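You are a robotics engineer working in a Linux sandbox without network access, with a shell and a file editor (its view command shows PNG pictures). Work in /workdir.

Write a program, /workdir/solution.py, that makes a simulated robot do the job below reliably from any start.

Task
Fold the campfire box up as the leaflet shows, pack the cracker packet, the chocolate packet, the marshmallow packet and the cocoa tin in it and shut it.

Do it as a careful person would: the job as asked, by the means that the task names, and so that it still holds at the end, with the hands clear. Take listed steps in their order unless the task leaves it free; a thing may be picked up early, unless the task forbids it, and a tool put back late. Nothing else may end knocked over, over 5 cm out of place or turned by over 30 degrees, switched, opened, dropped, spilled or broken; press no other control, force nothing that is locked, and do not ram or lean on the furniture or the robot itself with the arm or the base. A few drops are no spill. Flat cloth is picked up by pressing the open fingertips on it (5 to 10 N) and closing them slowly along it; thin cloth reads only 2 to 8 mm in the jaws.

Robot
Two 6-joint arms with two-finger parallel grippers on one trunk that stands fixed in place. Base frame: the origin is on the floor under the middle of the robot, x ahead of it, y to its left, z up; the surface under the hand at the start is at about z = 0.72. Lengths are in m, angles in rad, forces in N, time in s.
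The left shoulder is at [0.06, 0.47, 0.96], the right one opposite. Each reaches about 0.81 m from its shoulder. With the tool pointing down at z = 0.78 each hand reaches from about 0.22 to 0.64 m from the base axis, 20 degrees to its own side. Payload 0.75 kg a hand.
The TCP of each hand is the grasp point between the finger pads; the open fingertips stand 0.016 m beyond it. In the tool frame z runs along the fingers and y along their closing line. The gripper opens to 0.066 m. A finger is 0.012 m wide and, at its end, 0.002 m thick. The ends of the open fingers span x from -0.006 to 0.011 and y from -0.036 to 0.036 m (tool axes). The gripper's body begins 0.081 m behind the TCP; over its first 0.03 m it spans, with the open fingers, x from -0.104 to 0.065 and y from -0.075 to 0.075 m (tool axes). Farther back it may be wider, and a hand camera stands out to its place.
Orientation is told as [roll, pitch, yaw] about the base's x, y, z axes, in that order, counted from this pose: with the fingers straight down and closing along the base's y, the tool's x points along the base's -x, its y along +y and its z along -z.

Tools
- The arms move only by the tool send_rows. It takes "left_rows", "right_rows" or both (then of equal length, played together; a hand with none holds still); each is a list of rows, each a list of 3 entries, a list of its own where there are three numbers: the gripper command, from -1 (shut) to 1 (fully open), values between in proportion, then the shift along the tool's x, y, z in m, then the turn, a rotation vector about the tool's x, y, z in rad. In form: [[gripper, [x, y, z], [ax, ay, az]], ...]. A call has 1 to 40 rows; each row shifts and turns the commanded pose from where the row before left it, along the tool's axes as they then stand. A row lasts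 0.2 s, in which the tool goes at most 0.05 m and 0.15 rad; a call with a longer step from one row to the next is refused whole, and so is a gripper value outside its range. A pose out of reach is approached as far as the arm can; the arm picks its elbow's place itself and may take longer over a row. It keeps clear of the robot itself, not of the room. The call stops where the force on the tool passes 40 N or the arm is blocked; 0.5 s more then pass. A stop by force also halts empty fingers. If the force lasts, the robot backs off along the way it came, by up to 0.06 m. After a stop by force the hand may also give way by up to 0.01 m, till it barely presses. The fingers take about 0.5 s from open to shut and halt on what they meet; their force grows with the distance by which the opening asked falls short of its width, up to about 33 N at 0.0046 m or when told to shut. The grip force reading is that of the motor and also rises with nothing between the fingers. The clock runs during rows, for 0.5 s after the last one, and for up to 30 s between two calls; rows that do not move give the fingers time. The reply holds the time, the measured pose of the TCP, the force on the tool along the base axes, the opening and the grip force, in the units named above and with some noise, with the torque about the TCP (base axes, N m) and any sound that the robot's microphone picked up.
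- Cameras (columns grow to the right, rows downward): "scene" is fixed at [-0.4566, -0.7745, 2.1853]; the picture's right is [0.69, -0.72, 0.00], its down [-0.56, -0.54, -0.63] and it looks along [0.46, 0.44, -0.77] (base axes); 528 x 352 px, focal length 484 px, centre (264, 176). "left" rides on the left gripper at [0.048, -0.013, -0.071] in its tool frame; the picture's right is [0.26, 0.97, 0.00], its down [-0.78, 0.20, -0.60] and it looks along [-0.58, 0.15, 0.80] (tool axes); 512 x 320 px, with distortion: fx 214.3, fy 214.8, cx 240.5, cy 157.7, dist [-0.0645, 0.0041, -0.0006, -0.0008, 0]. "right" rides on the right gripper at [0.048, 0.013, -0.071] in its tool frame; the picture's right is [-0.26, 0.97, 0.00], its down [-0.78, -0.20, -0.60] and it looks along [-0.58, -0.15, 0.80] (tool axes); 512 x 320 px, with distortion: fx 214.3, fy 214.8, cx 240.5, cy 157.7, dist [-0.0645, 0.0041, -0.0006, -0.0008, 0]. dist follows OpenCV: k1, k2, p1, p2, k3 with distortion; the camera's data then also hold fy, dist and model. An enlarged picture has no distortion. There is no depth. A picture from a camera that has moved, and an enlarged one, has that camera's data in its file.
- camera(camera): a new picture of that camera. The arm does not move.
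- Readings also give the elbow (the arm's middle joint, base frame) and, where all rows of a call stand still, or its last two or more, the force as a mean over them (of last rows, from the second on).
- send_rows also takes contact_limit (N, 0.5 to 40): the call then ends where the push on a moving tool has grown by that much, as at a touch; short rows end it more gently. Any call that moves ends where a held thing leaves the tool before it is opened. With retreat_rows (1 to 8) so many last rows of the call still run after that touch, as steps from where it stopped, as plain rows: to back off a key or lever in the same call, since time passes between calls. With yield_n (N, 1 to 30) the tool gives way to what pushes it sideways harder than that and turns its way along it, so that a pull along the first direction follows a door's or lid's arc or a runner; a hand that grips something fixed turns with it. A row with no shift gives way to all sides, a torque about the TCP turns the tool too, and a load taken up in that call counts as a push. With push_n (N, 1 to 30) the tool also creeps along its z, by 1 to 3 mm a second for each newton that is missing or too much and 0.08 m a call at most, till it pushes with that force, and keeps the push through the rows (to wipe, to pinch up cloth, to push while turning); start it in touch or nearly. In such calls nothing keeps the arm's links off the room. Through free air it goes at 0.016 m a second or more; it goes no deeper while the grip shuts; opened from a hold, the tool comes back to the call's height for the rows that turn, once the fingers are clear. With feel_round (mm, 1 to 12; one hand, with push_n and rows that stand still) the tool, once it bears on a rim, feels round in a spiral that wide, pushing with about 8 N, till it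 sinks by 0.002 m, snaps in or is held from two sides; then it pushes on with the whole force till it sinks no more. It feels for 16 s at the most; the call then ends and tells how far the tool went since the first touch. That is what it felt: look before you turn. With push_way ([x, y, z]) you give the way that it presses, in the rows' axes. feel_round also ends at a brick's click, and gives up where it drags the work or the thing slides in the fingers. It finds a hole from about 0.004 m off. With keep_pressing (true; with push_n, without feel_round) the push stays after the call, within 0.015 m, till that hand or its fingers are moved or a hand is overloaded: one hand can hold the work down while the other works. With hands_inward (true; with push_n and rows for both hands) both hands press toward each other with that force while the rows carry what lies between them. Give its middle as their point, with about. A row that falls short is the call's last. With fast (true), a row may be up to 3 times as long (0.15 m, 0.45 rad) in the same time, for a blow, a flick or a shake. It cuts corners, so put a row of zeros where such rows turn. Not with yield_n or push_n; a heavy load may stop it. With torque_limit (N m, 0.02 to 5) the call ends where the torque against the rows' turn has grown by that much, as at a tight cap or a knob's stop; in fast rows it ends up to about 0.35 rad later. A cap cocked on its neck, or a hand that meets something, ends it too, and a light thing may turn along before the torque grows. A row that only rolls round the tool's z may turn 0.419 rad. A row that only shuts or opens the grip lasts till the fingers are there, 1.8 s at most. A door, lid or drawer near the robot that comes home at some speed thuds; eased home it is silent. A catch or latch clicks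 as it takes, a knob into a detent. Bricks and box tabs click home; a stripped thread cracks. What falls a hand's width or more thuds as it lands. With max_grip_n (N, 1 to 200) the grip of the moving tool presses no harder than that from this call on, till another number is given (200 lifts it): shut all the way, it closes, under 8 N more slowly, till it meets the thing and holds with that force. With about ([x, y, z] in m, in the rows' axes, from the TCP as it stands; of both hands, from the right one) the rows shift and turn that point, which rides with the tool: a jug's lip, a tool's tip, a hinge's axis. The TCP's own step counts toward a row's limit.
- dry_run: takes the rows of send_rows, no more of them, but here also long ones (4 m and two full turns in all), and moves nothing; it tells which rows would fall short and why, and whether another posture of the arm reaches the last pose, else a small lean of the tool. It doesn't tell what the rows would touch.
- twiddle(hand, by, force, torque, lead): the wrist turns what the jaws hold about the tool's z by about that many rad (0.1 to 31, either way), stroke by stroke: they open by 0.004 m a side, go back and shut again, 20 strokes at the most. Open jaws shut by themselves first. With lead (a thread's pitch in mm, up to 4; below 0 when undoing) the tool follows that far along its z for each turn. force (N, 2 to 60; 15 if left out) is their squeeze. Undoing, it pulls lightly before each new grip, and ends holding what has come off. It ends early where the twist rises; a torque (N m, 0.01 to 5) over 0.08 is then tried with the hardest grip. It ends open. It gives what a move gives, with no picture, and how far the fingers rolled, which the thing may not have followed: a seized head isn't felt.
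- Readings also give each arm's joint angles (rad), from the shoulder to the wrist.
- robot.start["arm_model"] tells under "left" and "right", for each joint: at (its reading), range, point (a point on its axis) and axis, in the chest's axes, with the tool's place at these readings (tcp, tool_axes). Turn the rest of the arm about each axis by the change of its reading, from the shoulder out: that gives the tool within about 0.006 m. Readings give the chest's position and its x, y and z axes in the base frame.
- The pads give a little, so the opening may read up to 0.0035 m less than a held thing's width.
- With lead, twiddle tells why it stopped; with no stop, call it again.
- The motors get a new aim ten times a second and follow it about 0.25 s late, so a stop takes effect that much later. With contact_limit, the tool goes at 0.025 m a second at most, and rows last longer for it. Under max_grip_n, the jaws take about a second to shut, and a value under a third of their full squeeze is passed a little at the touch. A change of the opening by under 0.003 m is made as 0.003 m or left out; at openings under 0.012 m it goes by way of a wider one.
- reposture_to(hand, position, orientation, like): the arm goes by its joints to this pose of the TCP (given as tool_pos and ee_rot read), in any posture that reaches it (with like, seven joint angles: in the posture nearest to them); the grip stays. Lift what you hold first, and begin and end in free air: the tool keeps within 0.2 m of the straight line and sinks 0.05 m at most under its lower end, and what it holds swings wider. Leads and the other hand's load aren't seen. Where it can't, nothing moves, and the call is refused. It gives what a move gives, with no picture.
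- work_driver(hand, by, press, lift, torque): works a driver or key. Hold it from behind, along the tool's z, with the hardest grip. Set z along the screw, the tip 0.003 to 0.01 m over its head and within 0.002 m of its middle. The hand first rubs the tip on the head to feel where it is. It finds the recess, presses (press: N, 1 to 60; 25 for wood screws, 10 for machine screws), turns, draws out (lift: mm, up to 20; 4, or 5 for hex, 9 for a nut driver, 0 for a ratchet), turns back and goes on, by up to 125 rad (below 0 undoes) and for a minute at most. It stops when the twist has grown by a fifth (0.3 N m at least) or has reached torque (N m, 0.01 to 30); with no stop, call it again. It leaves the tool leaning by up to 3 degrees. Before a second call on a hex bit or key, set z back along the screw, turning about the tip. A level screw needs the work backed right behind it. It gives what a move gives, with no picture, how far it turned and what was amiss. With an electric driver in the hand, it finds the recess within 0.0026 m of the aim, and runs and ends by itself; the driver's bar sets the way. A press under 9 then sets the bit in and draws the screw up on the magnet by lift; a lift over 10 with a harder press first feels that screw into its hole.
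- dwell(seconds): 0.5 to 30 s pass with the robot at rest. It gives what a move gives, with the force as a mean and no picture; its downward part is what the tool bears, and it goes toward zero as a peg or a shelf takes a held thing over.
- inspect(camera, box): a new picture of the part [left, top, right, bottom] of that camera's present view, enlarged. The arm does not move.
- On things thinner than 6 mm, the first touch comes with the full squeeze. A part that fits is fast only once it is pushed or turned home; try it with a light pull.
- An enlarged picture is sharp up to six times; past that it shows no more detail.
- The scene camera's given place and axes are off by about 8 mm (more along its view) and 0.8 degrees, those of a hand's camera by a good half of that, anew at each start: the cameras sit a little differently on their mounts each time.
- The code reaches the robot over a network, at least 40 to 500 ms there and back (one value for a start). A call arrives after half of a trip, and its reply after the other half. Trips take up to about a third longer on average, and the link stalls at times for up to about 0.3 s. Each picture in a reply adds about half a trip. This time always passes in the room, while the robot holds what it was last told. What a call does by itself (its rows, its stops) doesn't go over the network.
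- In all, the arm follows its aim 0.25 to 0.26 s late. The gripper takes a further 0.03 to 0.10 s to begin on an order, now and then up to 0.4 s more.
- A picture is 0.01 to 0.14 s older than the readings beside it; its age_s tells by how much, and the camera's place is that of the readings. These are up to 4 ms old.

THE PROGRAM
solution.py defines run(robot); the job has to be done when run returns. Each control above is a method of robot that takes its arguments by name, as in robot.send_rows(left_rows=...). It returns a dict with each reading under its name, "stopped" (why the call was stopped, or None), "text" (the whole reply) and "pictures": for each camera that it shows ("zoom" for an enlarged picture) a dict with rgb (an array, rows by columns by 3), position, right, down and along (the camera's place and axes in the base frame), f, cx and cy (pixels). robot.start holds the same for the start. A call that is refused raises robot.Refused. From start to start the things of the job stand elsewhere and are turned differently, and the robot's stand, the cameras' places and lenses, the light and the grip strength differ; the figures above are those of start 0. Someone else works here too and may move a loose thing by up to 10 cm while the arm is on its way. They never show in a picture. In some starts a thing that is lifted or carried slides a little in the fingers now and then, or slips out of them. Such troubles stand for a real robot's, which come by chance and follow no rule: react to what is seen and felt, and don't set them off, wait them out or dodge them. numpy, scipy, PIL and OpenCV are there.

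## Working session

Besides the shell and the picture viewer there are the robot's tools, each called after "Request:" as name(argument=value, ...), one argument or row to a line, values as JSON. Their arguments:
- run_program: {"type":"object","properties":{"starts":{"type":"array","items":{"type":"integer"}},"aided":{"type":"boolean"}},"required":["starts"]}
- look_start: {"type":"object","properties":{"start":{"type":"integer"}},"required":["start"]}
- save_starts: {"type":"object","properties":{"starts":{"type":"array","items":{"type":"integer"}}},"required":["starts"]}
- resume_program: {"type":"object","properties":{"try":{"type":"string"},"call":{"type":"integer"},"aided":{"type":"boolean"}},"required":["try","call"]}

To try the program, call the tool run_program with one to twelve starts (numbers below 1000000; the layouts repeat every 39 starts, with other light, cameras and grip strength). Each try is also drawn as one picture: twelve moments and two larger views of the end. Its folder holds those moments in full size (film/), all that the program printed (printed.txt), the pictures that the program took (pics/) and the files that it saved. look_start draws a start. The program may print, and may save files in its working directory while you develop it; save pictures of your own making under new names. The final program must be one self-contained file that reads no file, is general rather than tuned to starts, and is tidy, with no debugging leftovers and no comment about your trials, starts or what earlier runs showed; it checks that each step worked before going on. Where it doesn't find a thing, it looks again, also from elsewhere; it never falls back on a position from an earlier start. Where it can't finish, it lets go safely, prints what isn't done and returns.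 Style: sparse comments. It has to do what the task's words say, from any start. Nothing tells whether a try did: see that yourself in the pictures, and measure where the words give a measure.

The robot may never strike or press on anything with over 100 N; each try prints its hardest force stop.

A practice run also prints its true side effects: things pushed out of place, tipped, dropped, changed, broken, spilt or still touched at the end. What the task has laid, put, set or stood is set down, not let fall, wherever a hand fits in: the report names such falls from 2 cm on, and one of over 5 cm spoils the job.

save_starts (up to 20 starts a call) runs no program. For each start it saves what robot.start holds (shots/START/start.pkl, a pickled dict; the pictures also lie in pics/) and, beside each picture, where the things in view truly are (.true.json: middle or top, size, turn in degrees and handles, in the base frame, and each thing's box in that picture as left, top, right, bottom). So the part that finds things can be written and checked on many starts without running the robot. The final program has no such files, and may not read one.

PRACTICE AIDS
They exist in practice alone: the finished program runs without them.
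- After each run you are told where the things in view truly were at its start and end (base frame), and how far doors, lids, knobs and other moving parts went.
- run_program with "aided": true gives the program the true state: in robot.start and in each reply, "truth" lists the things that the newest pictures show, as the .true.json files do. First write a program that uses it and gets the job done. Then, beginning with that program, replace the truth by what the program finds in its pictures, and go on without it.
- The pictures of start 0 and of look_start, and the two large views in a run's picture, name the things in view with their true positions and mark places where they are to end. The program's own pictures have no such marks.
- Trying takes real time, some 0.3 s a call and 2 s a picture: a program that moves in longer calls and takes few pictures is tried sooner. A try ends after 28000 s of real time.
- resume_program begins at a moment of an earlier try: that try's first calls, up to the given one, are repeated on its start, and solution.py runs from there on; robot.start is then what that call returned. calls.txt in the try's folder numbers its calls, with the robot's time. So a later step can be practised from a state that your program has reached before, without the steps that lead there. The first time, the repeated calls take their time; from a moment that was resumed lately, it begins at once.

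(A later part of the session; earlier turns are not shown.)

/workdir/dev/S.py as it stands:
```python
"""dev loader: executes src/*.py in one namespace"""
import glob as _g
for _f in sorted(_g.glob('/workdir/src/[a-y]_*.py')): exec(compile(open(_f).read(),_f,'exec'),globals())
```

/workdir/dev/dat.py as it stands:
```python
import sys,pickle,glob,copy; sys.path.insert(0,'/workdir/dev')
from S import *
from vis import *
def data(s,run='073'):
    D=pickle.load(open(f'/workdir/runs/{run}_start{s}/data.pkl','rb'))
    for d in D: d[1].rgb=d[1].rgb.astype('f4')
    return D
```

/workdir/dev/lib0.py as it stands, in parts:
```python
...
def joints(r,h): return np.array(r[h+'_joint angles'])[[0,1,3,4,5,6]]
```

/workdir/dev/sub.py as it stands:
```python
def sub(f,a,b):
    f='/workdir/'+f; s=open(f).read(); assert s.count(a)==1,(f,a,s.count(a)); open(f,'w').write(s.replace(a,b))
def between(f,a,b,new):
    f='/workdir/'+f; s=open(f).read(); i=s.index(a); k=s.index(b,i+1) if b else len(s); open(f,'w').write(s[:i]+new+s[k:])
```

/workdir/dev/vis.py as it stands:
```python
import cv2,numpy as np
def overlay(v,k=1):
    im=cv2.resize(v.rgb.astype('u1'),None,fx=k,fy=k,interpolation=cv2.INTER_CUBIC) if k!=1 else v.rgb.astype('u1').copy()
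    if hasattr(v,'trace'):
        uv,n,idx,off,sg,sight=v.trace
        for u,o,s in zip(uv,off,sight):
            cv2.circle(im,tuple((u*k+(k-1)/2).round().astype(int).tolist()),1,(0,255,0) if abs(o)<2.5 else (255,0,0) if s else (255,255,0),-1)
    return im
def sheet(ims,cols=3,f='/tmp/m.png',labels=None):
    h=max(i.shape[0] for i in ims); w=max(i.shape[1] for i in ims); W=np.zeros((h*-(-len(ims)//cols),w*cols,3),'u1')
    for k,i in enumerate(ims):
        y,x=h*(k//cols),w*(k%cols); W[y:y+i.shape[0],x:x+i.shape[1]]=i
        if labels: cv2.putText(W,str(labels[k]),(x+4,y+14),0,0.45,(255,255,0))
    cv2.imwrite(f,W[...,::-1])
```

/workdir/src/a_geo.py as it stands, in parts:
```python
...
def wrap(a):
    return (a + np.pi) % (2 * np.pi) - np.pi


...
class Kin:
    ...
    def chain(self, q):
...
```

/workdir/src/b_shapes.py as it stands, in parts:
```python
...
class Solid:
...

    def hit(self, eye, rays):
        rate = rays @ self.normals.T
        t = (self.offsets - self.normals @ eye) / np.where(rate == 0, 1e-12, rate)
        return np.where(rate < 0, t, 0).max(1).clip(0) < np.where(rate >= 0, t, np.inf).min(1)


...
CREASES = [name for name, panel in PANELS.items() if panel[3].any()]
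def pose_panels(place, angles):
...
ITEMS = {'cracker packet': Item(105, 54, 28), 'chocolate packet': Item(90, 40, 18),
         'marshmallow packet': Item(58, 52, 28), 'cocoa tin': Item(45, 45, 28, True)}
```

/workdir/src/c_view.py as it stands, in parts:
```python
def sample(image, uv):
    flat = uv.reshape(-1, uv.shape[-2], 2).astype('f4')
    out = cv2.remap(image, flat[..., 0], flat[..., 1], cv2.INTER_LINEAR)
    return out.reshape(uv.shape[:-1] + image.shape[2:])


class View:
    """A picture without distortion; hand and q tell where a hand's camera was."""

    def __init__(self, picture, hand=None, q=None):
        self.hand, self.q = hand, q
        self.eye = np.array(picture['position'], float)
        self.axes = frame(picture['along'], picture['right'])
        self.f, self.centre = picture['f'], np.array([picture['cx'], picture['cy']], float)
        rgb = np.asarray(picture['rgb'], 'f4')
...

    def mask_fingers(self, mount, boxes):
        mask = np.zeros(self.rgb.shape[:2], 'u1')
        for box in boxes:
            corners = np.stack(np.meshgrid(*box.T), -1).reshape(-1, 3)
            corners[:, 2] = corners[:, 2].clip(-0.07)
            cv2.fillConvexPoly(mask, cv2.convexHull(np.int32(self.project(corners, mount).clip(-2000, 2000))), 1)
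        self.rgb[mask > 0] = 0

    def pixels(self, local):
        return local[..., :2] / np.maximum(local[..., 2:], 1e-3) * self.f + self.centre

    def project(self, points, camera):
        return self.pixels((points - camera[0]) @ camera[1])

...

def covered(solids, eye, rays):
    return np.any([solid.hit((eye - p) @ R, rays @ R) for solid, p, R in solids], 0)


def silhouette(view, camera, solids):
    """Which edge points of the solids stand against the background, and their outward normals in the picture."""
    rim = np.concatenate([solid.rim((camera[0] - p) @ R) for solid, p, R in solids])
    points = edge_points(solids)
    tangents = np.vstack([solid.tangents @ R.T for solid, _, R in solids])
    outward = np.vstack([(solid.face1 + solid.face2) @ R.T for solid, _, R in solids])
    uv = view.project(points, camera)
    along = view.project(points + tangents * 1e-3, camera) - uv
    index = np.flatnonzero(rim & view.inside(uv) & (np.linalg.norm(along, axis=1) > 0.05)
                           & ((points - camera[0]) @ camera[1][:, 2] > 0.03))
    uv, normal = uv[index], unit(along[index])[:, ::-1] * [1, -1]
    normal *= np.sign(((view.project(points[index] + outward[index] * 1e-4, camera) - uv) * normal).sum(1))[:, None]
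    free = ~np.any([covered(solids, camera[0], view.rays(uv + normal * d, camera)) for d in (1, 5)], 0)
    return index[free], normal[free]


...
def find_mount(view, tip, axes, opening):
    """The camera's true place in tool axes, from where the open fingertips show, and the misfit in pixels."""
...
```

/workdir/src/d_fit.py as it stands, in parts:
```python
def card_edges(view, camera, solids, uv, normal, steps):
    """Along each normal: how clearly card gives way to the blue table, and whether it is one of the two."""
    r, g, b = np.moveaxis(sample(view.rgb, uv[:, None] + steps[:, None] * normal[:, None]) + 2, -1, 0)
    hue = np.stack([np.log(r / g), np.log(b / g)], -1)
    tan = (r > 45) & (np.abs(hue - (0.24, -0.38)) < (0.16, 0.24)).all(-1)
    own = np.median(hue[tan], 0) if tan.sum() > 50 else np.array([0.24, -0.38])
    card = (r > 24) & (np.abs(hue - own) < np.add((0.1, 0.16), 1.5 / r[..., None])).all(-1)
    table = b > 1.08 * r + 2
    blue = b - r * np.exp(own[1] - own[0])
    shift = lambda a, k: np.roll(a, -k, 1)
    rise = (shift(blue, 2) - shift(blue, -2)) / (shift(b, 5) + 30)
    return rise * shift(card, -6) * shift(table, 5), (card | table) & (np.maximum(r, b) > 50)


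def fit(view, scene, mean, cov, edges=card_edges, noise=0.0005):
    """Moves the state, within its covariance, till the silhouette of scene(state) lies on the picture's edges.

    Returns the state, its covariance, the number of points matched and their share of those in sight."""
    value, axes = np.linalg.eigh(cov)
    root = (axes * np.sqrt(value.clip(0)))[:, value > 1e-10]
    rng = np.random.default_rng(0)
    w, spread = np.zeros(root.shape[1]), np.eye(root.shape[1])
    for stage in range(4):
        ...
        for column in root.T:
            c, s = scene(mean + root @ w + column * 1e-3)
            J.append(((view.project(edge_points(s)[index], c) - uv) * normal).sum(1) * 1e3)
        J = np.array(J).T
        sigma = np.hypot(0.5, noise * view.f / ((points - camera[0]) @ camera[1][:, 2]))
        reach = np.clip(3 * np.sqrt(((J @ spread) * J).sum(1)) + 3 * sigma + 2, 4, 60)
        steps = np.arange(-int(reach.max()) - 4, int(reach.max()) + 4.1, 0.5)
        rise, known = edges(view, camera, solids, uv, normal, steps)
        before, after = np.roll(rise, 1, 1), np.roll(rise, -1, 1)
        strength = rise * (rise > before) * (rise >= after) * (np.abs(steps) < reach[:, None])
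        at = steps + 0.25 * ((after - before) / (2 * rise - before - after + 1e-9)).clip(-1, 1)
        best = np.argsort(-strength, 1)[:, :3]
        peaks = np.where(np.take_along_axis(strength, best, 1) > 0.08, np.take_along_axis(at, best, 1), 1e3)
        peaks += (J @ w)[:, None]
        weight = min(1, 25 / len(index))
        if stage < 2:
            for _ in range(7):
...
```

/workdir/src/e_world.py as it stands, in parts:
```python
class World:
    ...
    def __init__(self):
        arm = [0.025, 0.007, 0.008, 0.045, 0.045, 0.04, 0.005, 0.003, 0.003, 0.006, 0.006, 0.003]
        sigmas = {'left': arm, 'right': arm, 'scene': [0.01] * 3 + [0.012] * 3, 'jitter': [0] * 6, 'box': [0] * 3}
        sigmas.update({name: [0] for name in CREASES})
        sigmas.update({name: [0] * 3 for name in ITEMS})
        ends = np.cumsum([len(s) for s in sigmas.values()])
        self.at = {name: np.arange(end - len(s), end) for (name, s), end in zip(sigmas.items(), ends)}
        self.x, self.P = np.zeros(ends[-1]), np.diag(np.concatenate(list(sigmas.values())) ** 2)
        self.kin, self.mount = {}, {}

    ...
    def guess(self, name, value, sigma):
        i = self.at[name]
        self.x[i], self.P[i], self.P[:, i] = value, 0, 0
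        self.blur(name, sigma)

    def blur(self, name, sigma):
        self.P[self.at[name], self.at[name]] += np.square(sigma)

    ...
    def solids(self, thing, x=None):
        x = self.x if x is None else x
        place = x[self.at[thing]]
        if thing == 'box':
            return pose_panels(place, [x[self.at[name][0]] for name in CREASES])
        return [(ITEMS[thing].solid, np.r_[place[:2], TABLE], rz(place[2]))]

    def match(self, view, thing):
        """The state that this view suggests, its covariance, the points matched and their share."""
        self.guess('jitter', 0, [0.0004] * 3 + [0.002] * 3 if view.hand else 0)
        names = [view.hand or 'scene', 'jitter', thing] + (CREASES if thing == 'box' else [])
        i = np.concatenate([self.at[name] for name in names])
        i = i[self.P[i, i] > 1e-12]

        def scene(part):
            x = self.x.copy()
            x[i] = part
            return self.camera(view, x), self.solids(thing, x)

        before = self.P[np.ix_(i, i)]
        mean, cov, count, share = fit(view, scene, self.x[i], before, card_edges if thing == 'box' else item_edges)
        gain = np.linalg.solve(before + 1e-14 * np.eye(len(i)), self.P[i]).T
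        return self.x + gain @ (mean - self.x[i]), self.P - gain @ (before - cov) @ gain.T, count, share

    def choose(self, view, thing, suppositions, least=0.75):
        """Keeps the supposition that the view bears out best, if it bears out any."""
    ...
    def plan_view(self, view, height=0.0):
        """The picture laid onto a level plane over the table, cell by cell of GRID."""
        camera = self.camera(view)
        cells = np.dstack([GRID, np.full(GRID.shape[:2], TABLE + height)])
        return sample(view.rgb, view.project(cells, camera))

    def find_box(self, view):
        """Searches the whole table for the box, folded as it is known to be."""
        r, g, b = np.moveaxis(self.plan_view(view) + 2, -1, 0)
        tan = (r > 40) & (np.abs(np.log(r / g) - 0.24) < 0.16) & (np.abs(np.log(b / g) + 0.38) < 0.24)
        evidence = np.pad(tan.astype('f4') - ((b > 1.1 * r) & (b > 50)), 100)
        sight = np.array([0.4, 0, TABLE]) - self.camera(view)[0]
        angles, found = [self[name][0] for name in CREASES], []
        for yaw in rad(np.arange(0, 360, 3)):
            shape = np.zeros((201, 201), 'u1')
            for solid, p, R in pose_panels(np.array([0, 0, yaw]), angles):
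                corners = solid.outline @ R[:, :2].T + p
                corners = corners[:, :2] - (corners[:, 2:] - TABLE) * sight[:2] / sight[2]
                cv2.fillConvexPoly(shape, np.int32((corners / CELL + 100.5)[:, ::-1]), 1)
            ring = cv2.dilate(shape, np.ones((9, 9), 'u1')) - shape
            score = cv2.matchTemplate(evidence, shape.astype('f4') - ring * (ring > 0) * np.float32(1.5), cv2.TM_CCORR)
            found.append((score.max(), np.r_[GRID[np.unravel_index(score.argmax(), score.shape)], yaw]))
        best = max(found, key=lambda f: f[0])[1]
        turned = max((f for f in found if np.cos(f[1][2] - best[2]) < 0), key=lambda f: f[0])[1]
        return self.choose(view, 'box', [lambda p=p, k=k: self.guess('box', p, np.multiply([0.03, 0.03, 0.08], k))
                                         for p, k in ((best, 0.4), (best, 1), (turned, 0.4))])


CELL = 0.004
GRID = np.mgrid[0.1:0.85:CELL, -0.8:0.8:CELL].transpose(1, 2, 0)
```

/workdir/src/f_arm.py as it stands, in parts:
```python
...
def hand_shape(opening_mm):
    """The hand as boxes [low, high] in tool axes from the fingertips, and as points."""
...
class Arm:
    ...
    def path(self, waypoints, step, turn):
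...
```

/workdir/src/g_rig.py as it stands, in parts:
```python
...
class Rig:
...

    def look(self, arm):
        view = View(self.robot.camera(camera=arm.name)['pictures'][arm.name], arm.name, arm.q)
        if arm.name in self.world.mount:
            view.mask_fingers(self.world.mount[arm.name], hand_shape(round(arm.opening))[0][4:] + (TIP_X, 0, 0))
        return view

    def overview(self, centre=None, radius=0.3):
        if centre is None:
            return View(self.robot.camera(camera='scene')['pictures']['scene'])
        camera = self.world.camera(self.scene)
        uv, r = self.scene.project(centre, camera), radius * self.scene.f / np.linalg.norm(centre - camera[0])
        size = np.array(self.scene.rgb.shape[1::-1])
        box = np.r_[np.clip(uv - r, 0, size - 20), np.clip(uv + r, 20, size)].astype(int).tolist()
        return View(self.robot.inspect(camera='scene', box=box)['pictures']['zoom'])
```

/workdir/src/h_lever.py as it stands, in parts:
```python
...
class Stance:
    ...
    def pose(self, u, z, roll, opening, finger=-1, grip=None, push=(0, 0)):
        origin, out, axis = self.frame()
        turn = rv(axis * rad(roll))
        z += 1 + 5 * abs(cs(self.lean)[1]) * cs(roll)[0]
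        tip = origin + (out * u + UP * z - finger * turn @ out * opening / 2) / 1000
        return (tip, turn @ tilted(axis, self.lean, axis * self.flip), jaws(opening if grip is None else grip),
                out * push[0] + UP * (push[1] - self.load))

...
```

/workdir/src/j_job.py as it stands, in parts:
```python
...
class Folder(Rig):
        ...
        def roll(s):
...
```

View /tmp/m.png

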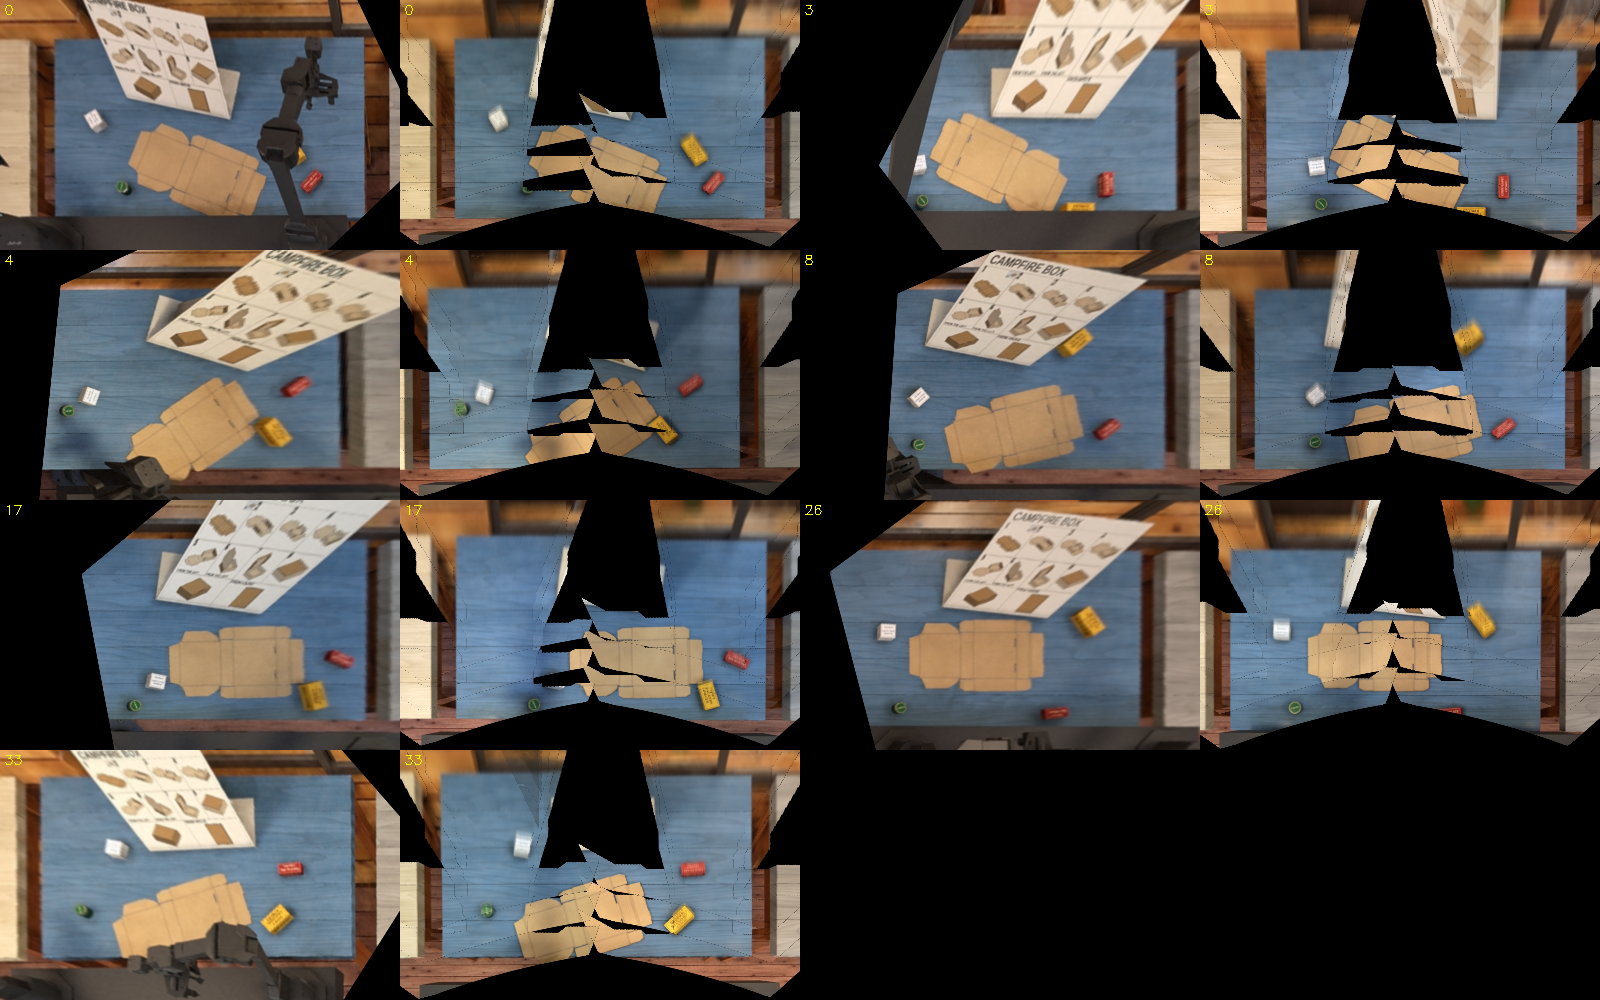

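```bash
cd /workdir; python3 - <<'E'
import sys; sys.path.insert(0,'dev')
from sub import *
sub('src/b_shapes.py','''    def hit(self, eye, rays):
        rate = rays @ self.normals.T
        t = (self.offsets - self.normals @ eye) / np.where(rate == 0, 1e-12, rate)
        return np.where(rate < 0, t, 0).max(1).clip(0) < np.where(rate >= 0, t, np.inf).min(1)''','''    def hit(self, eye, rays, within):
        rate = rays @ self.normals.T
        t = (self.offsets - self.normals @ eye) / np.where(rate == 0, 1e-12, rate)
        return np.where(rate < 0, t, 0).max(1).clip(0) < np.where(rate >= 0, t, within).min(1)''')
sub('src/c_view.py','''def covered(solids, eye, rays):
    return np.any([solid.hit((eye - p) @ R, rays @ R) for solid, p, R in solids], 0)


def silhouette(view, camera, solids):''','''def covered(solids, eye, rays, within=np.inf):
    return np.any([np.zeros(len(rays))] + [solid.hit((eye - p) @ R, rays @ R, within) for solid, p, R in solids], 0)


def silhouette(view, camera, solids, screens):''')
sub('src/c_view.py','''for d in (1, 5)], 0)
''','''for d in (1, 5)], 0)
    free &= ~covered(screens, camera[0], points[index] + UP * 0.002 - camera[0], 0.98)
''')
between('src/c_view.py','    def mask_fingers','    def pixels','''    def mask(self, bodies, camera):
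        """Blacks out convex bodies, each given by its corners."""
        mask = np.zeros(self.rgb.shape[:2], 'u1')
        for corners in bodies:
            cv2.fillConvexPoly(mask, cv2.convexHull(np.int32(self.project(corners, camera).clip(-2000, 2000))), 1)
        self.rgb[mask > 0] = 0

''')
sub('src/c_view.py','class View:','''def corners(box):
    return np.stack(np.meshgrid(*np.transpose(box)), -1).reshape(-1, 3)


class View:''')
sub('src/c_view.py','''        for corners in bodies:
            cv2.fillConvexPoly(mask, cv2.convexHull(np.int32(self.project(corners, camera)''','''        for body in bodies:
            cv2.fillConvexPoly(mask, cv2.convexHull(np.int32(self.project(body, camera)''')
between('src/d_fit.py','def card_edges','def fit','''def hues(rgb):
    r, g, b = np.moveaxis(rgb + 2, -1, 0)
    return np.log(r / g), np.log(b / g), g


def looks_like(thing, rgb):
    red, blue, level = hues(rgb)
    return (level > 14) & {
        'table': lambda: (blue - red > 0.2) & (blue > -0.05),
        'box': lambda: (level > 32) & (np.abs(red - 0.24) < 0.16) & (np.abs(blue + 0.38) < 0.24),
        'leaflet': lambda: (level > 110) & (np.abs(red) < 0.14) & (np.abs(blue + 0.05) < 0.19) & (blue - red < 0.14),
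        'marshmallow packet': lambda: (level > 90) & (np.abs(red) < 0.12) & (np.abs(blue) < 0.16) & (blue - red < 0.18),
        'cracker packet': lambda: (blue < -0.68) & (np.abs(red - 0.27) < 0.2),
        'chocolate packet': lambda: (red > 0.55) & (blue > -0.4),
        'cocoa tin': lambda: (red < -0.1) & (blue < -0.12)}[thing]()


def ahead(profiles, steps):
    return np.roll(profiles, -steps, 1)


def card_edges(rgb):
    """Along each profile: how clearly card gives way to the blue table, and whether it is one of the two."""
    r, _, b = np.moveaxis(rgb + 2, -1, 0)
    hue, tan = np.stack(hues(rgb)[:2], -1), looks_like('box', rgb) & (r > 45)
    own = np.median(hue[tan], 0) if tan.sum() > 50 else np.array([0.24, -0.38])
    card = (r > 24) & (np.abs(hue - own) < np.add((0.1, 0.16), 1.5 / r[..., None])).all(-1)
    table = b > 1.08 * r + 2
    blue = b - r * np.exp(own[1] - own[0])
    rise = (ahead(blue, 2) - ahead(blue, -2)) / (ahead(b, 5) + 30)
    return rise * ahead(card, -6) * ahead(table, 5), (card | table) & (np.maximum(r, b) > 50)


def item_edges(rgb):
    """Along each profile: how clearly something else gives way to table or card, and whether it can be told."""
    ground, shown = looks_like('table', rgb) | looks_like('box', rgb), rgb.max(-1) > 1
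    rise = np.linalg.norm(ahead(rgb, 2) - ahead(rgb, -2), axis=-1) / (rgb.max(-1) + 30)
    clear = ahead(shown, 6) & ahead(shown, -7)
    return rise * ahead(ground, 5) * ~ahead(ground, -6) * clear, clear


''')
sub('src/d_fit.py','edges=card_edges, noise=0.0005','edges, screens, noise=0.0005')
sub('src/d_fit.py','silhouette(view, camera, solids)','silhouette(view, camera, solids, screens)')
sub('src/d_fit.py','edges(view, camera, solids, uv, normal, steps)','edges(sample(view.rgb, uv[:, None] + steps[:, None] * normal[:, None]))')
sub('src/d_fit.py','before, after = np.roll(rise, 1, 1), np.roll(rise, -1, 1)','before, after = ahead(rise, -1), ahead(rise, 1)')
sub('src/e_world.py','self.kin, self.mount = {}, {}','self.kin, self.mount, self.level = {}, {}, {}')
sub('src/e_world.py','np.r_[place[:2], TABLE], rz(place[2]))]\n\n    def match','np.r_[place[:2], TABLE + self.level.get(thing, 0)], rz(place[2]))]\n\n    def match')
sub('src/e_world.py','''        mean, cov, count, share = fit(view, scene, self.x[i], before, card_edges if thing == 'box' else item_edges)
''','''        screens = [solid for other in ('box', *self.level) if thing not in ('box', other) for solid in self.solids(other)]
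        mean, cov, count, share = fit(view, scene, self.x[i], before, card_edges if thing == 'box' else item_edges, screens)
''')
between('src/e_world.py','    def find_box','CELL = ','''    def find_box(self, view):
        """Searches the whole table for the box, folded as it is known to be."""
        sight, angles = np.array([0.4, 0, TABLE]) - self.camera(view)[0], [self[name][0] for name in CREASES]

        def outlines(yaw):
            panels = [solid.outline @ R[:, :2].T + p for solid, p, R in pose_panels(np.array([0, 0, yaw]), angles)]
            return [panel[:, :2] - (panel[:, 2:] - TABLE) * sight[:2] / sight[2] for panel in panels]

        plan = self.plan_view(view)
        found = scan(looks_like('box', plan) * 1.0 - looks_like('table', plan), outlines, range(0, 360, 3), 100)
        best = found[0][1]
        turned = next(place for _, place in found if np.cos(place[2] - best[2]) < 0)
        return self.choose(view, 'box', [lambda p=p, k=k: self.guess('box', p, np.multiply([0.03, 0.03, 0.08], k))
                                         for p, k in ((best, 0.4), (best, 1), (turned, 0.4))])

    def find_item(self, view, name):
        item, plan = ITEMS[name], self.plan_view(view, ITEMS[name].height)
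        own, ground = looks_like(name, plan), looks_like('table', plan) | looks_like('box', plan)
        own = cv2.morphologyEx(own.astype('u1'), cv2.MORPH_CLOSE, np.ones((3, 3), 'u1')) * ON_TABLE
        score, place = scan(own * 1.0 - 0.3 * ground * (1 - own), lambda yaw: [item.solid.outline @ rz(yaw)[:2, :2].T],
                            range(0, 1 if item.round else 180, 10), 22)[0]
        view.score = score
        if score < 0.5:
            return False
        level, self.level[name] = dict(self.level), 0
        spread = [0.008, 0.008, 0 if item.round else 0.2]
        if not self.choose(view, name, [lambda t=t: self.guess(name, place + (0, 0, t), spread)
                                        for t in (0, np.pi / 2)[:1 + (0 < item.length - item.width < 0.01)]], 0.6):
            self.level = level
            return False
        return True

    def find_leaflet(self, view):
        """Points on the leaflet and its stand, found by the line where it meets the table."""
        plan = self.plan_view(view)
        foot = np.array([(0, -0.213), (0.03, -0.213), (0.03, 0.213), (0, 0.213)])
        score, place = scan((looks_like('leaflet', plan) * 1.0 - looks_like('table', plan)) * ON_TABLE,
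                            lambda yaw: [foot @ rz(yaw)[:2, :2].T], range(-50, 51, 2), 64, 0.5)[0]
        view.score = score, place
        y, z = np.mgrid[-0.22:0.221:0.02, 0.01:0.275:0.02].reshape(2, -1)
        points = np.vstack([np.c_[0.15 * z, y, z], np.c_[0.7 * z, y, 0 * z]])
        return points @ rz(place[2]).T + np.r_[place[:2], TABLE] if score > 0.6 else None


def scan(evidence, outlines, yaws, size, surround=1.5):
    """For each yaw, the score and the place where the outlines cover most evidence and have least round them."""
    evidence, found = np.pad(evidence.astype('f4'), size), []
    for yaw in rad(yaws):
        shape = np.zeros((2 * size + 1,) * 2, 'u1')
        for outline in outlines(yaw):
            cv2.fillConvexPoly(shape, np.int32((outline / CELL + size + 0.5)[:, ::-1]), 1)
        ring = cv2.dilate(shape, np.ones((9, 9), 'u1')) - shape
        score = cv2.matchTemplate(evidence, (shape - surround * ring).astype('f4'), cv2.TM_CCORR)
        found.append((score.max() / shape.sum(), np.r_[GRID[np.unravel_index(score.argmax(), score.shape)], yaw]))
    return sorted(found, key=lambda f: -f[0])


''')
between('src/e_world.py','GRID = np',None,'''GRID = np.mgrid[0.1:0.92:CELL, -0.72:0.72:CELL].transpose(1, 2, 0)
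ON_TABLE = (GRID[..., 0] > 0.17) & (np.abs(GRID[..., 1]) < 0.64)
''')
between('src/g_rig.py','    def look(self',None,'''    def look(self, arm):
        view, mount = View(self.robot.camera(camera=arm.name)['pictures'][arm.name], arm.name, arm.q), self.world.mount
        if arm.name not in mount:
            offset, turn, misfit = find_mount(view, *arm.kin.fk(arm.q), arm.opening / 1000)
            if misfit > 0.8:
                return None
            mount[arm.name] = offset, turn
        fingers = hand_shape(round(arm.opening))[0][4:] + (TIP_X, 0, 0)
        view.mask([np.maximum(corners(box), (-1, -1, -0.07)) for box in fingers], mount[arm.name])
        return view

    def overview(self, centre, radius):
        camera = self.world.camera(self.scene)
        uv, r = self.scene.project(centre, camera), radius * self.scene.f / np.linalg.norm(centre - camera[0])
        size = np.array(self.scene.rgb.shape[1::-1])
        box = np.r_[np.clip(uv - r, 0, size - 20), np.clip(uv + r, 20, size)].astype(int).tolist()
        view, cube = View(self.robot.inspect(camera='scene', box=box)['pictures']['zoom']), corners([[-0.04] * 3, [0.04] * 3])
        for arm in self.arms.values():
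            (p, R), joints = arm.pose(), arm.kin.chain(arm.q)[2][1:4]
            view.mask([np.vstack([a + cube, b + cube]) for a, b in zip(joints, joints[1:])]
                      + [corners(box) @ R.T + p for box in hand_shape(round(arm.opening))[0]], self.world.camera(view))
        return view
''')
E
cat > /tmp/t.py <<'E'
import sys,time; sys.path.insert(0,'/workdir/dev')
from dat import *
ims=[];lab=[]
for s in (0,3,4,8,17,26,33):
    for tag,v,w,T in data(s):
        if tag not in('lookout','scene'): continue
        w.level={}; o='%d %s '%(s,v.hand or 'scene')
        b=T['campfire box']; off=np.array(b['centre'][:2])-w['box'][:2]
        if tag=='scene': r=w.find_leaflet(v); o+='leaf %.2f %s '%(v.score[0],v.score[1].round(2))
        for n in ITEMS:
            w2=copy.deepcopy(w); v.trace=None; t0=time.time(); ok=w2.find_item(v,n); t=T[n]
            e=(w2[n][:2]+off-t['centre'][:2])*1000
            if ok: o+='| %s %.1f [%.0f %.0f %.0f] '%(n[:4],v.score,*e,0 if n[2]=='c' else np.degrees(wrap(2*(w2[n][2]-rad(t['yaw'])))/2))
            elif v.score>0.4: o+='| %s %.1f NO '%(n[:4],v.score)
        print(o)
E
python3 /tmp/t.py
```

```text
0 scene leaf 0.96 [ 0.66  0.09 -0.21] | crac 0.6 NO | choc 1.5 [2 1 1] | mars 1.0 [-1 3 3] | coco 1.5 [-1 3 0] 
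0 left | crac 0.6 NO | choc 0.5 NO | mars 0.9 [1 3 0] | coco 1.0 [2 -2 0] 
0 left | crac 0.6 NO | choc 0.6 NO | mars 1.1 [-2 2 1] | coco 0.7 NO 
0 left | crac 0.5 NO | choc 0.6 NO | mars 1.5 [-2 2 1] | coco 0.7 NO 
0 right | crac 1.3 [-4 1 1] | choc 1.5 [-1 -0 0] | mars 0.6 NO | coco 0.7 [40 -754 0] 
0 right | crac 1.4 [-2 0 1] | choc 1.4 [-1 -1 0] | mars 0.6 NO | coco 0.8 NO 
0 right | crac 1.1 [0 -1 0] | choc 0.5 NO | mars 0.7 [33 -507 48] | coco 0.7 NO 
3 scene leaf 0.92 [ 0.62 -0.18  0.  ] | crac 0.6 NO | choc 0.9 [1 1 0] | mars 0.9 NO | coco 1.4 [1 -0 0] 
3 left | crac 0.7 NO | choc 0.6 NO | mars 1.2 [-2 -0 1] | coco 1.6 [-1 -1 0] 
3 left | crac 0.6 NO | choc 0.6 NO | mars 1.5 [-2 -0 -0] | coco 0.7 NO 
3 left | crac 0.4 NO | choc 0.6 NO | mars 0.5 NO | coco 0.8 NO 
3 right | crac 0.6 [-0 -1 1] | choc 1.4 [-3 -2 0] | mars 0.8 NO | coco 0.8 NO 
3 right | choc 0.8 NO | mars 0.8 NO | coco 0.8 NO 
3 right | choc 0.5 NO | mars 0.6 NO | coco 0.7 NO 
4 scene leaf 0.92 [ 0.67  0.01 -0.31] | crac 0.7 [2 1 1] | choc 1.0 [3 2 -0] | mars 1.0 [-4 0 1] | coco 1.6 [-3 -1 0] 
4 left | crac 0.5 NO | choc 0.5 NO | mars 0.9 [2 3 1] | coco 1.1 [1 4 0] 
4 left | crac 0.5 NO | choc 0.6 NO | mars 1.4 [-1 1 1] | coco 1.7 [-1 3 0] 
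4 left | crac 0.4 NO | choc 0.5 NO | mars 1.5 [1 -2 -89] | coco 1.5 [-2 0 0] 
4 right | crac 0.8 [-9 -3 2] | choc 1.4 [1 0 2] | mars 0.7 NO | coco 0.7 NO 
4 right | crac 0.7 [4 -0 1] | choc 1.5 [1 0 1] | mars 0.6 NO | coco 0.7 NO 
4 right | crac 0.5 NO | choc 1.6 [2 1 1] | mars 0.6 NO | coco 0.8 NO 
8 scene leaf 0.88 [ 0.67  0.09 -0.21] | crac 1.1 NO | choc 1.3 [1 -0 0] | mars 1.4 [-1 -0 0] | coco 1.7 [-1 -2 0] 
8 left | crac 0.5 NO | choc 0.6 NO | mars 1.2 [-1 4 0] | coco 1.7 [1 2 0] 
8 left | crac 0.5 NO | choc 0.5 NO | mars 1.5 [-1 4 0] | coco 0.7 NO 
8 left | crac 0.4 NO | choc 0.5 NO | mars 1.3 [1 3 -0] | coco 0.7 NO 
8 right | crac 0.8 [-6 -2 0] | choc 1.5 [-0 -1 0] | mars 0.6 NO | coco 0.7 NO 
8 right | crac 0.9 [-12 -4 0] | choc 1.4 [-0 -1 0] | mars 0.6 NO | coco 0.8 NO 
8 right | crac 0.8 NO | choc 0.5 NO | mars 0.5 NO | coco 0.7 NO 
17 scene leaf 0.97 [ 0.67 -0.04 -0.14] | crac 0.9 [-1 3 -0] | choc 1.3 [1 -0 2] | mars 1.1 [3 1 0] | coco 1.8 [2 -0 0] 
17 left | crac 0.5 NO | choc 0.5 NO | mars 0.6 NO | coco 1.6 [4 -2 0] 
17 left | crac 0.4 NO | choc 0.5 NO | mars 0.5 NO | coco 0.7 NO 
17 left | choc 0.5 NO | mars 0.5 NO | coco 0.7 NO 
17 right | crac 1.4 [-2 1 0] | choc 1.2 [-2 0 1] | mars 0.6 NO | coco 0.8 NO 
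17 right | crac 0.5 NO | choc 1.5 [-3 -0 0] | mars 0.6 NO | coco 0.7 NO 
17 right | crac 0.4 NO | choc 1.4 [-2 -0 -0] | mars 0.6 NO | coco 0.8 NO 
26 scene leaf 0.97 [ 0.76 -0.35  0.73] | crac 0.9 [-1 0 -1] | choc 1.1 [-1 3 2] | mars 0.9 [1 -0 1] | coco 1.5 [1 -1 0] 
26 left | crac 0.5 NO | choc 0.6 NO | mars 0.9 [1 3 1] | coco 1.6 [2 4 0] 
26 left | crac 0.6 NO | choc 0.6 NO | mars 1.2 [2 2 0] | coco 0.7 NO 
26 left | crac 0.5 NO | choc 0.6 NO | mars 1.4 [2 3 -0] | coco 0.7 NO 
26 right | crac 1.1 [-6 -1 -1] | choc 0.6 [2 -2 -1] | mars 0.7 NO | coco 0.7 NO 
26 right | crac 1.2 [-4 -1 -1] | choc 0.5 NO | mars 0.8 NO | coco 0.8 NO 
26 right | crac 1.4 [-3 -1 -0] | choc 0.5 NO | mars 0.7 [84 -600 -3] | coco 0.8 NO 
33 scene leaf 0.97 [ 0.7  -0.01  0.03] | crac 1.1 [-2 0 0] | choc 1.2 [2 4 0] | mars 0.7 NO | coco 1.2 [-2 2 0] 
33 left | crac 0.5 NO | choc 0.6 NO | mars 1.0 [6 1 -1] | coco 1.7 [3 1 0] 
33 left | crac 0.5 NO | choc 0.6 NO | mars 1.0 [1 1 1] | coco 1.9 [0 1 0] 
33 left | choc 0.5 NO | mars 1.2 [1 3 1] | coco 0.7 NO 
33 right | crac 1.1 [-2 -1 1] | choc 1.1 [-2 2 1] | mars 0.6 NO | coco 0.7 NO 
33 right | crac 1.3 [2 1 1] | choc 1.3 [-2 2 0] | mars 1.0 NO | coco 0.7 NO 
33 right | crac 0.5 NO | choc 1.4 [1 2 -0] | mars 0.6 NO | coco 0.7 NO 
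```

```bash
cd /workdir; cat > /tmp/t2.py <<'E'
import sys,time; sys.path.insert(0,'/workdir/dev')
from dat import *
for s in (0,3,4,8,17,26,33):
    out={}
    for tag,v,w,T in data(s):
        w.level={}
        if not tag.startswith(('hover','scene','lookout')): continue
        b=T['campfire box']; off=np.array(b['centre'][:2])-w['box'][:2]
        for n in list(ITEMS)+['box']:
            if tag.startswith('hover') and n not in tag: continue
            if n=='box': c=w['box']; L=W=0.16; h=0
            else: t=T[n]; c=np.r_[t['centre'][:2]-off,rad(t['yaw'])]; L,W,h=ITEMS[n].length,ITEMS[n].width,ITEMS[n].height
            g=np.mgrid[-.35:.35:15j,-.35:.35:15j].reshape(2,-1).T*[L,W]
            P=np.c_[g@rz(c[2])[:2,:2].T+c[:2],np.full(len(g),TABLE+h)]
            px=sample(v.rgb,v.project(P,w.camera(v))); px=px[px.max(1)>1]
            if len(px)>180: out.setdefault((n[:4],v.hand or 'scene'),[]).append(np.median(np.array(hues(px)),1))
    print(s,' '.join('%s/%s %s'%(k[0],k[1][0],'%.2f,%.2f,%d'%tuple(np.median(a,0))) for k,a in sorted(out.items())))
E
python3 /tmp/t2.py
```

```text
0 box/s 0.27,-0.34,139 choc/r 0.77,-0.17,79 choc/s 0.87,-0.16,70 coco/l -0.69,-0.61,84 coco/s -0.31,-0.42,103 crac/r 0.27,-1.12,155 crac/s 0.15,-0.08,46 mars/l 0.03,-0.07,232 mars/s 0.07,-0.02,211
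3 box/s 0.22,-0.37,181 choc/r 0.98,-0.17,68 choc/s 0.65,-0.20,102 coco/l -0.54,-0.58,80 coco/s -0.29,-0.53,95 crac/s 0.33,-0.86,121 mars/l -0.00,0.00,240 mars/s 0.03,-0.01,225
4 box/s 0.24,-0.41,156 choc/r 0.79,-0.16,63 choc/s 0.72,-0.18,87 coco/l -0.35,-0.55,122 coco/s -0.36,-0.56,100 crac/r 0.31,-1.22,121 crac/s 0.32,-1.06,144 mars/l -0.02,-0.01,243 mars/s 0.01,-0.04,232
8 box/s 0.25,-0.34,145 choc/r 0.77,-0.11,83 choc/s 0.67,-0.15,81 coco/l -0.49,-0.49,79 coco/s -0.29,-0.50,101 crac/r 0.29,-0.89,150 crac/s 0.32,-1.06,138 mars/l 0.05,-0.03,207 mars/s 0.06,-0.04,218
17 box/r 0.14,-0.26,162 box/s 0.18,-0.29,149 choc/r 0.68,-0.06,82 choc/s 0.65,-0.08,84 coco/l -0.52,-0.43,80 coco/s -0.37,-0.49,101 crac/r 0.23,-1.05,150 crac/s 0.29,-1.05,121 mars/l -0.00,0.02,247 mars/s 0.02,-0.02,220
26 box/s 0.27,-0.37,142 choc/r 1.09,-0.24,47 choc/s 0.84,-0.26,53 coco/l -0.34,-0.45,103 coco/s -0.24,-0.51,89 crac/r 0.29,-1.08,164 crac/s 0.34,-1.12,146 mars/l -0.01,0.00,248 mars/s 0.07,-0.04,216
33 box/s 0.22,-0.39,183 choc/r 0.83,-0.18,93 choc/s 0.71,-0.20,102 coco/l -0.51,-0.51,127 coco/s -0.24,-0.42,131 crac/r 0.24,-1.07,197 crac/s 0.27,-1.10,178 mars/l -0.03,0.01,239 mars/s 0.01,-0.01,248
```

```bash
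cd /workdir; python3 - <<'E'
import sys; sys.path.insert(0,'dev')
from sub import *
between('src/e_world.py','    def find_item','def scan','''    def find_item(self, view, name):
        item, plan = ITEMS[name], self.plan_view(view, ITEMS[name].height)
        own = cv2.morphologyEx(looks_like(name, plan).astype('u1'), cv2.MORPH_CLOSE, np.ones((3, 3), 'u1')) * ON_TABLE
        near = cv2.blur(own * 1.0, (7, 7)) > 0.1
        score, place = scan(own - 0.3 * (looks_like('table', plan) | looks_like('box', plan)) * (1 - own) * near,
                            lambda yaw: [item.solid.outline @ rz(yaw)[:2, :2].T], range(0, 1 if item.round else 180, 10), 22)[0]
        view.score = score
        self.level[name], spread = 0, [0.008, 0.008, 0 if item.round else 0.2]
        return score > 0.5 and self.choose(view, name, [lambda t=t: self.guess(name, place + (0, 0, t), spread)
                                                        for t in (0, np.pi / 2)[:1 + (0 < item.length - item.width < 0.01)]], 0.6)

    def find_leaflet(self, view):
        """Points on the leaflet, which leans back, and on its stand."""
        plan, sight = self.plan_view(view), np.array([0.67, 0, TABLE]) - self.camera(view)[0]

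        def outlines(yaw):
            face = corners([[0, -0.213, 0], [0, 0.213, 0.12]])
            face = (face + face[:, 2:] * [0.15, 0, 0]) @ rz(yaw).T
            return [cv2.convexHull((face[:, :2] - face[:, 2:] * sight[:2] / sight[2]).astype('f4'))[:, 0]]

        pale, table = looks_like('leaflet', plan), looks_like('table', plan)
        score, place = scan((pale + 0.5 * looks_like('box', plan) * (GRID[..., 0] > 0.66) - table) * ON_TABLE, outlines, range(-44, 45, 2), 90)[0]
        view.score = score, place
        y, z = np.mgrid[-0.22:0.221:0.02, 0.01:0.275:0.02].reshape(2, -1)
        points = np.vstack([np.c_[0.15 * z, y, z], np.c_[0.7 * z, y, 0 * z]])
        return points @ rz(place[2]).T + np.r_[place[:2], TABLE] if score > 0.5 else None


''')
sub('src/e_world.py','size, surround=1.5','size'); sub('src/e_world.py','surround * ring','1.5 * ring')
E
python3 /tmp/t.py | grep -E "scene|NO|\[-?[0-9][0-9]"; cat > /tmp/t3.py <<'E'
import sys,time; sys.path.insert(0,'/workdir/dev')
from dat import *
ims=[];lab=[]
for s in (0,3,4,8,17,26,33):
    o={}
    for tag,v,w,T in data(s):
        if tag in('lookout','scene'): continue
        k,n=tag.split(' ',1); w.level={}; t=T[n]
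        b=T['campfire box']; off=np.array(b['centre'][:2])-w['box'][:2]
        w.level[n]=t['centre'][2]-TABLE-ITEMS[n].height/2
        w.guess(n,np.r_[t['centre'][:2]-off+0.003,rad(t['yaw'])+0.05],[0.005,0.005,0 if n[2]=='c' else 0.08])
        x,P,c,sh=w.match(v,n); e=(x[w.at[n]][:2]+off-t['centre'][:2])*1000
        o.setdefault(n,[]).append('%s %d/%.2f[%.1f %.1f %.0f]'%(k[:3],c,sh,*e,0 if n[2]=='c' else np.degrees(wrap(x[w.at[n]][2]-rad(t['yaw'])))))
        if s in (4,17) and k in('near','lifted','put'): ims.append(cv2.resize(overlay(v)[:260,100:470],None,fx=.68,fy=.68,interpolation=cv2.INTER_AREA)); lab.append(k)
    for n in o: print(s,n[:4],' '.join(o[n]))
sheet(ims,6,labels=lab)
E
python3 /tmp/t3.py
```

```text
0 scene leaf 1.02 [ 0.37  0.36 -0.77] | choc 1.0 [2 1 1] | mars 0.6 [-1 3 3] | coco 1.0 [-1 3 0] 
0 left | crac 0.6 NO | mars 0.6 [0 2 0] | coco 0.5 NO 
0 left | crac 0.5 NO | mars 0.9 [-2 2 1] 
0 right | crac 0.8 [0 -1 0] | mars 0.5 NO 
3 scene leaf 0.91 [ 0.66 -0.41  0.77] | crac 0.5 NO | choc 0.8 [1 1 0] | mars 0.7 NO | coco 0.8 [0 -0 0] 
3 left | crac 0.6 NO | mars 1.0 [-2 -1 1] | coco 0.9 [-1 -1 0] 
3 left | crac 0.5 NO | mars 1.2 [-2 -0 -0] 
3 left | crac 0.4 NO 
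3 right | choc 1.1 [-3 -2 0] | mars 0.5 NO 
3 right | choc 0.5 [-1 -4 1] | mars 0.6 NO 
4 scene leaf 9.07 [0.44 0.39 0.31] | crac 0.6 [2 1 1] | choc 0.7 [3 1 -0] | mars 0.8 [-4 0 1] | coco 1.0 [-3 -1 0] 
4 right | crac 0.5 NO | choc 1.0 [1 0 2] | mars 0.4 NO 
8 scene leaf 15.99 [0.46 0.22 0.49] | crac 0.9 NO | choc 0.9 [1 -0 0] | mars 1.0 [-1 -0 0] | coco 1.0 [-1 -2 0] 
8 left | crac 0.4 NO | mars 1.1 [-1 4 0] 
8 right | crac 0.7 [-6 -2 0] | choc 1.0 [-0 -1 0] | mars 0.4 NO 
8 right | crac 0.7 [-12 -3 0] | choc 1.0 [-0 -1 0] 
8 right | crac 0.5 NO 
17 scene leaf 16.23 [0.43 0.25 0.73] | crac 0.7 [-1 3 -0] | choc 0.9 [1 -0 2] | mars 0.8 [3 1 0] | coco 1.2 [2 -0 0] 
26 scene leaf 12.01 [ 0.4  -0.25  0.63] | crac 0.8 [-1 0 -1] | choc 0.8 [-1 3 2] | mars 0.7 [1 -0 1] | coco 0.9 [1 -1 0] 
26 left | crac 0.5 NO | mars 1.0 [2 2 0] 
26 right | crac 0.9 [-6 -1 -1] | choc 0.4 NO 
26 right | crac 1.0 [-3 -1 -0] | choc 0.4 NO | mars 0.5 NO 
33 scene leaf 7.32 [ 0.43 -0.44 -0.77] | crac 0.8 [-1 0 0] | choc 0.9 [2 3 0] | mars 0.4 NO | coco 0.8 [-2 2 0] 
33 right | crac 1.0 [2 1 1] | choc 1.0 [-2 2 0] | mars 0.7 NO 
0 crac hov 75/0.99[1.1 1.3 1] nea 75/1.00[0.8 1.5 1] hel 59/1.00[-0.0 1.8 0] lif 54/1.00[0.4 2.3 0] ove 52/0.95[0.7 2.1 -0] put 73/1.00[1.4 1.5 -0]
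0 choc hov 72/1.00[0.8 1.5 1] nea 72/1.00[0.6 1.7 1] hel 48/0.96[0.7 1.6 1] lif 50/1.00[0.8 2.3 0] ove 40/0.80[1.2 1.8 0] put 72/1.00[0.9 1.7 0]
0 mars hov 68/1.00[0.7 2.1 0] nea 68/1.00[0.7 2.4 0] hel 51/1.00[0.8 2.8 -1] lif 54/1.00[0.9 2.8 -1] ove 53/1.00[1.2 2.4 -0] put 68/1.00[1.1 2.2 0]
0 coco hov 46/0.85[1.1 1.7 0] nea 44/0.81[1.1 1.9 0] hel 28/0.72[1.0 3.2 0] lif 38/0.86[1.9 3.1 0] ove 39/0.85[1.4 3.6 0] put 44/0.81[1.3 2.1 0]
3 choc hov 58/1.00[0.1 -0.6 0] nea 56/0.98[-0.3 -0.3 0] hel 35/0.85[-0.4 -0.8 -0] lif 40/0.87[1.9 -1.1 -0] ove 44/1.00[-0.2 -1.4 0] put 53/0.98[-0.5 -1.5 1]
3 mars hov 66/0.97[-0.5 -0.3 -0] nea 68/1.00[-0.7 -0.3 -0] hel 54/1.00[-0.1 -0.1 0] lif 53/1.00[-0.4 -0.3 0] ove 53/1.00[-1.0 0.3 1] put 68/1.00[-0.6 0.1 -0]
3 coco hov 44/0.81[0.9 -0.7 0] nea 49/0.91[1.2 0.8 0] hel 28/0.68[0.0 0.1 0] lif 43/0.98[1.3 0.1 0] ove 43/0.93[-0.1 0.7 0] put 43/0.80[-0.4 0.3 0]
4 crac hov 73/1.00[2.2 1.3 1] nea 73/0.99[2.2 1.4 1] hel 57/1.00[1.7 1.4 1] lif 59/1.00[1.6 1.4 -0] ove 43/0.74[2.3 1.2 -0] put 75/1.00[3.2 1.1 0]
4 choc hov 69/1.00[2.6 2.1 1] nea 70/1.00[2.3 2.2 1] hel 50/0.94[1.9 2.6 1] lif 50/0.94[2.0 2.5 0] ove 53/1.00[3.0 2.2 0] put 66/1.00[2.2 2.4 0]
4 mars hov 53/0.78[0.5 1.1 0] nea 56/0.82[0.5 1.1 1] hel 45/0.80[0.7 1.4 0] lif 56/1.00[0.6 1.5 -0] ove 55/1.00[0.1 1.3 0] put 43/0.63[1.0 1.1 1]
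4 coco hov 42/0.78[1.2 1.5 0] nea 37/0.69[0.8 1.7 0] hel 27/0.63[0.9 2.5 0] lif 41/0.95[1.5 2.8 0] ove 43/1.00[1.3 2.6 0] put 39/0.72[0.9 1.6 0]
8 choc hov 52/1.00[5.2 8.9 -0] nea 29/1.00[0.8 1.3 1]
8 mars hov 68/1.00[0.5 2.8 0] nea 68/1.00[0.1 2.7 0] hel 55/1.00[0.5 2.7 -0] lif 55/1.00[0.6 2.6 -0] ove 55/1.00[0.3 2.3 -0] put 68/1.00[0.4 2.0 0]
8 coco hov 44/0.81[0.1 2.4 0] nea 47/0.87[0.9 4.0 0] hel 34/0.76[1.8 5.3 0] lif 39/0.89[1.7 4.3 0] ove 37/0.84[2.0 3.3 0] put 39/0.72[0.3 2.0 0]
17 crac hov 69/1.00[0.4 2.4 0] nea 66/1.00[0.3 2.5 0] hel 54/1.00[-0.2 2.4 0] lif 52/1.00[-0.1 2.4 -0] ove 47/0.94[-1.1 2.1 0] put 65/1.00[0.1 3.1 -0]
17 choc hov 58/1.00[0.3 1.6 1] nea 58/1.00[0.3 2.0 1] hel 40/1.00[-0.2 2.4 0] lif 39/1.00[-0.0 1.8 0] ove 39/1.00[0.2 1.9 1] put 62/1.00[-0.1 2.1 0]
17 mars hov 62/0.91[2.6 1.9 -0] nea 68/1.00[2.5 2.1 -0] hel 55/1.00[2.2 2.3 0] lif 55/1.00[2.4 1.8 0] ove 56/1.00[3.3 2.8 -0] put 59/1.00[3.4 2.1 0]
17 coco hov 40/0.74[2.9 1.7 0] nea 42/0.78[3.1 1.9 0] hel 31/0.70[3.1 2.4 0] lif 40/0.91[4.8 2.9 0] ove 31/0.72[4.3 2.5 0] put 48/0.89[4.6 2.8 0]
26 crac hov 69/1.00[0.7 1.9 -1] nea 70/1.00[0.2 2.0 -0] hel 18/0.38[9.3 15.1 0] lif 18/0.38[9.5 14.0 -1] ove 8/0.26[0.7 7.6 2] put 34/0.54[5.1 10.0 0]
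26 choc hov 70/0.97[0.3 4.4 -0] nea 63/0.98[0.8 5.2 0]
26 mars hov 68/1.00[2.2 3.4 0] nea 68/1.00[2.0 3.3 0] hel 53/1.00[2.0 3.5 0] lif 53/1.00[1.5 2.9 0] ove 53/1.00[2.1 3.8 -0] put 68/1.00[2.7 3.6 -0]
26 coco hov 54/1.00[2.5 3.9 0] nea 53/0.98[2.4 4.0 0] hel 32/0.78[1.9 3.4 0] lif 32/0.78[2.4 4.2 0] ove 29/0.72[2.2 3.7 0] put 54/1.00[1.3 3.2 0]
33 crac hov 74/1.00[1.4 1.0 1] nea 74/1.00[0.7 1.5 1] hel 58/1.00[0.7 1.2 -1] lif 59/0.98[0.9 1.3 -1] ove 59/0.98[1.9 1.5 0] put 72/0.99[2.6 1.6 0]
33 choc hov 57/0.79[2.1 2.9 0] nea 52/0.72[3.0 2.8 1] hel 45/0.88[2.3 3.0 0] put 48/0.74[1.6 3.2 1]
33 coco hov 41/0.76[0.9 1.3 0] nea 40/0.74[1.3 1.8 0] hel 24/0.57[1.3 2.9 0] lif 37/0.90[1.9 2.5 0] ove 40/0.98[1.8 2.5 0] put 41/0.76[1.2 1.9 0]
```

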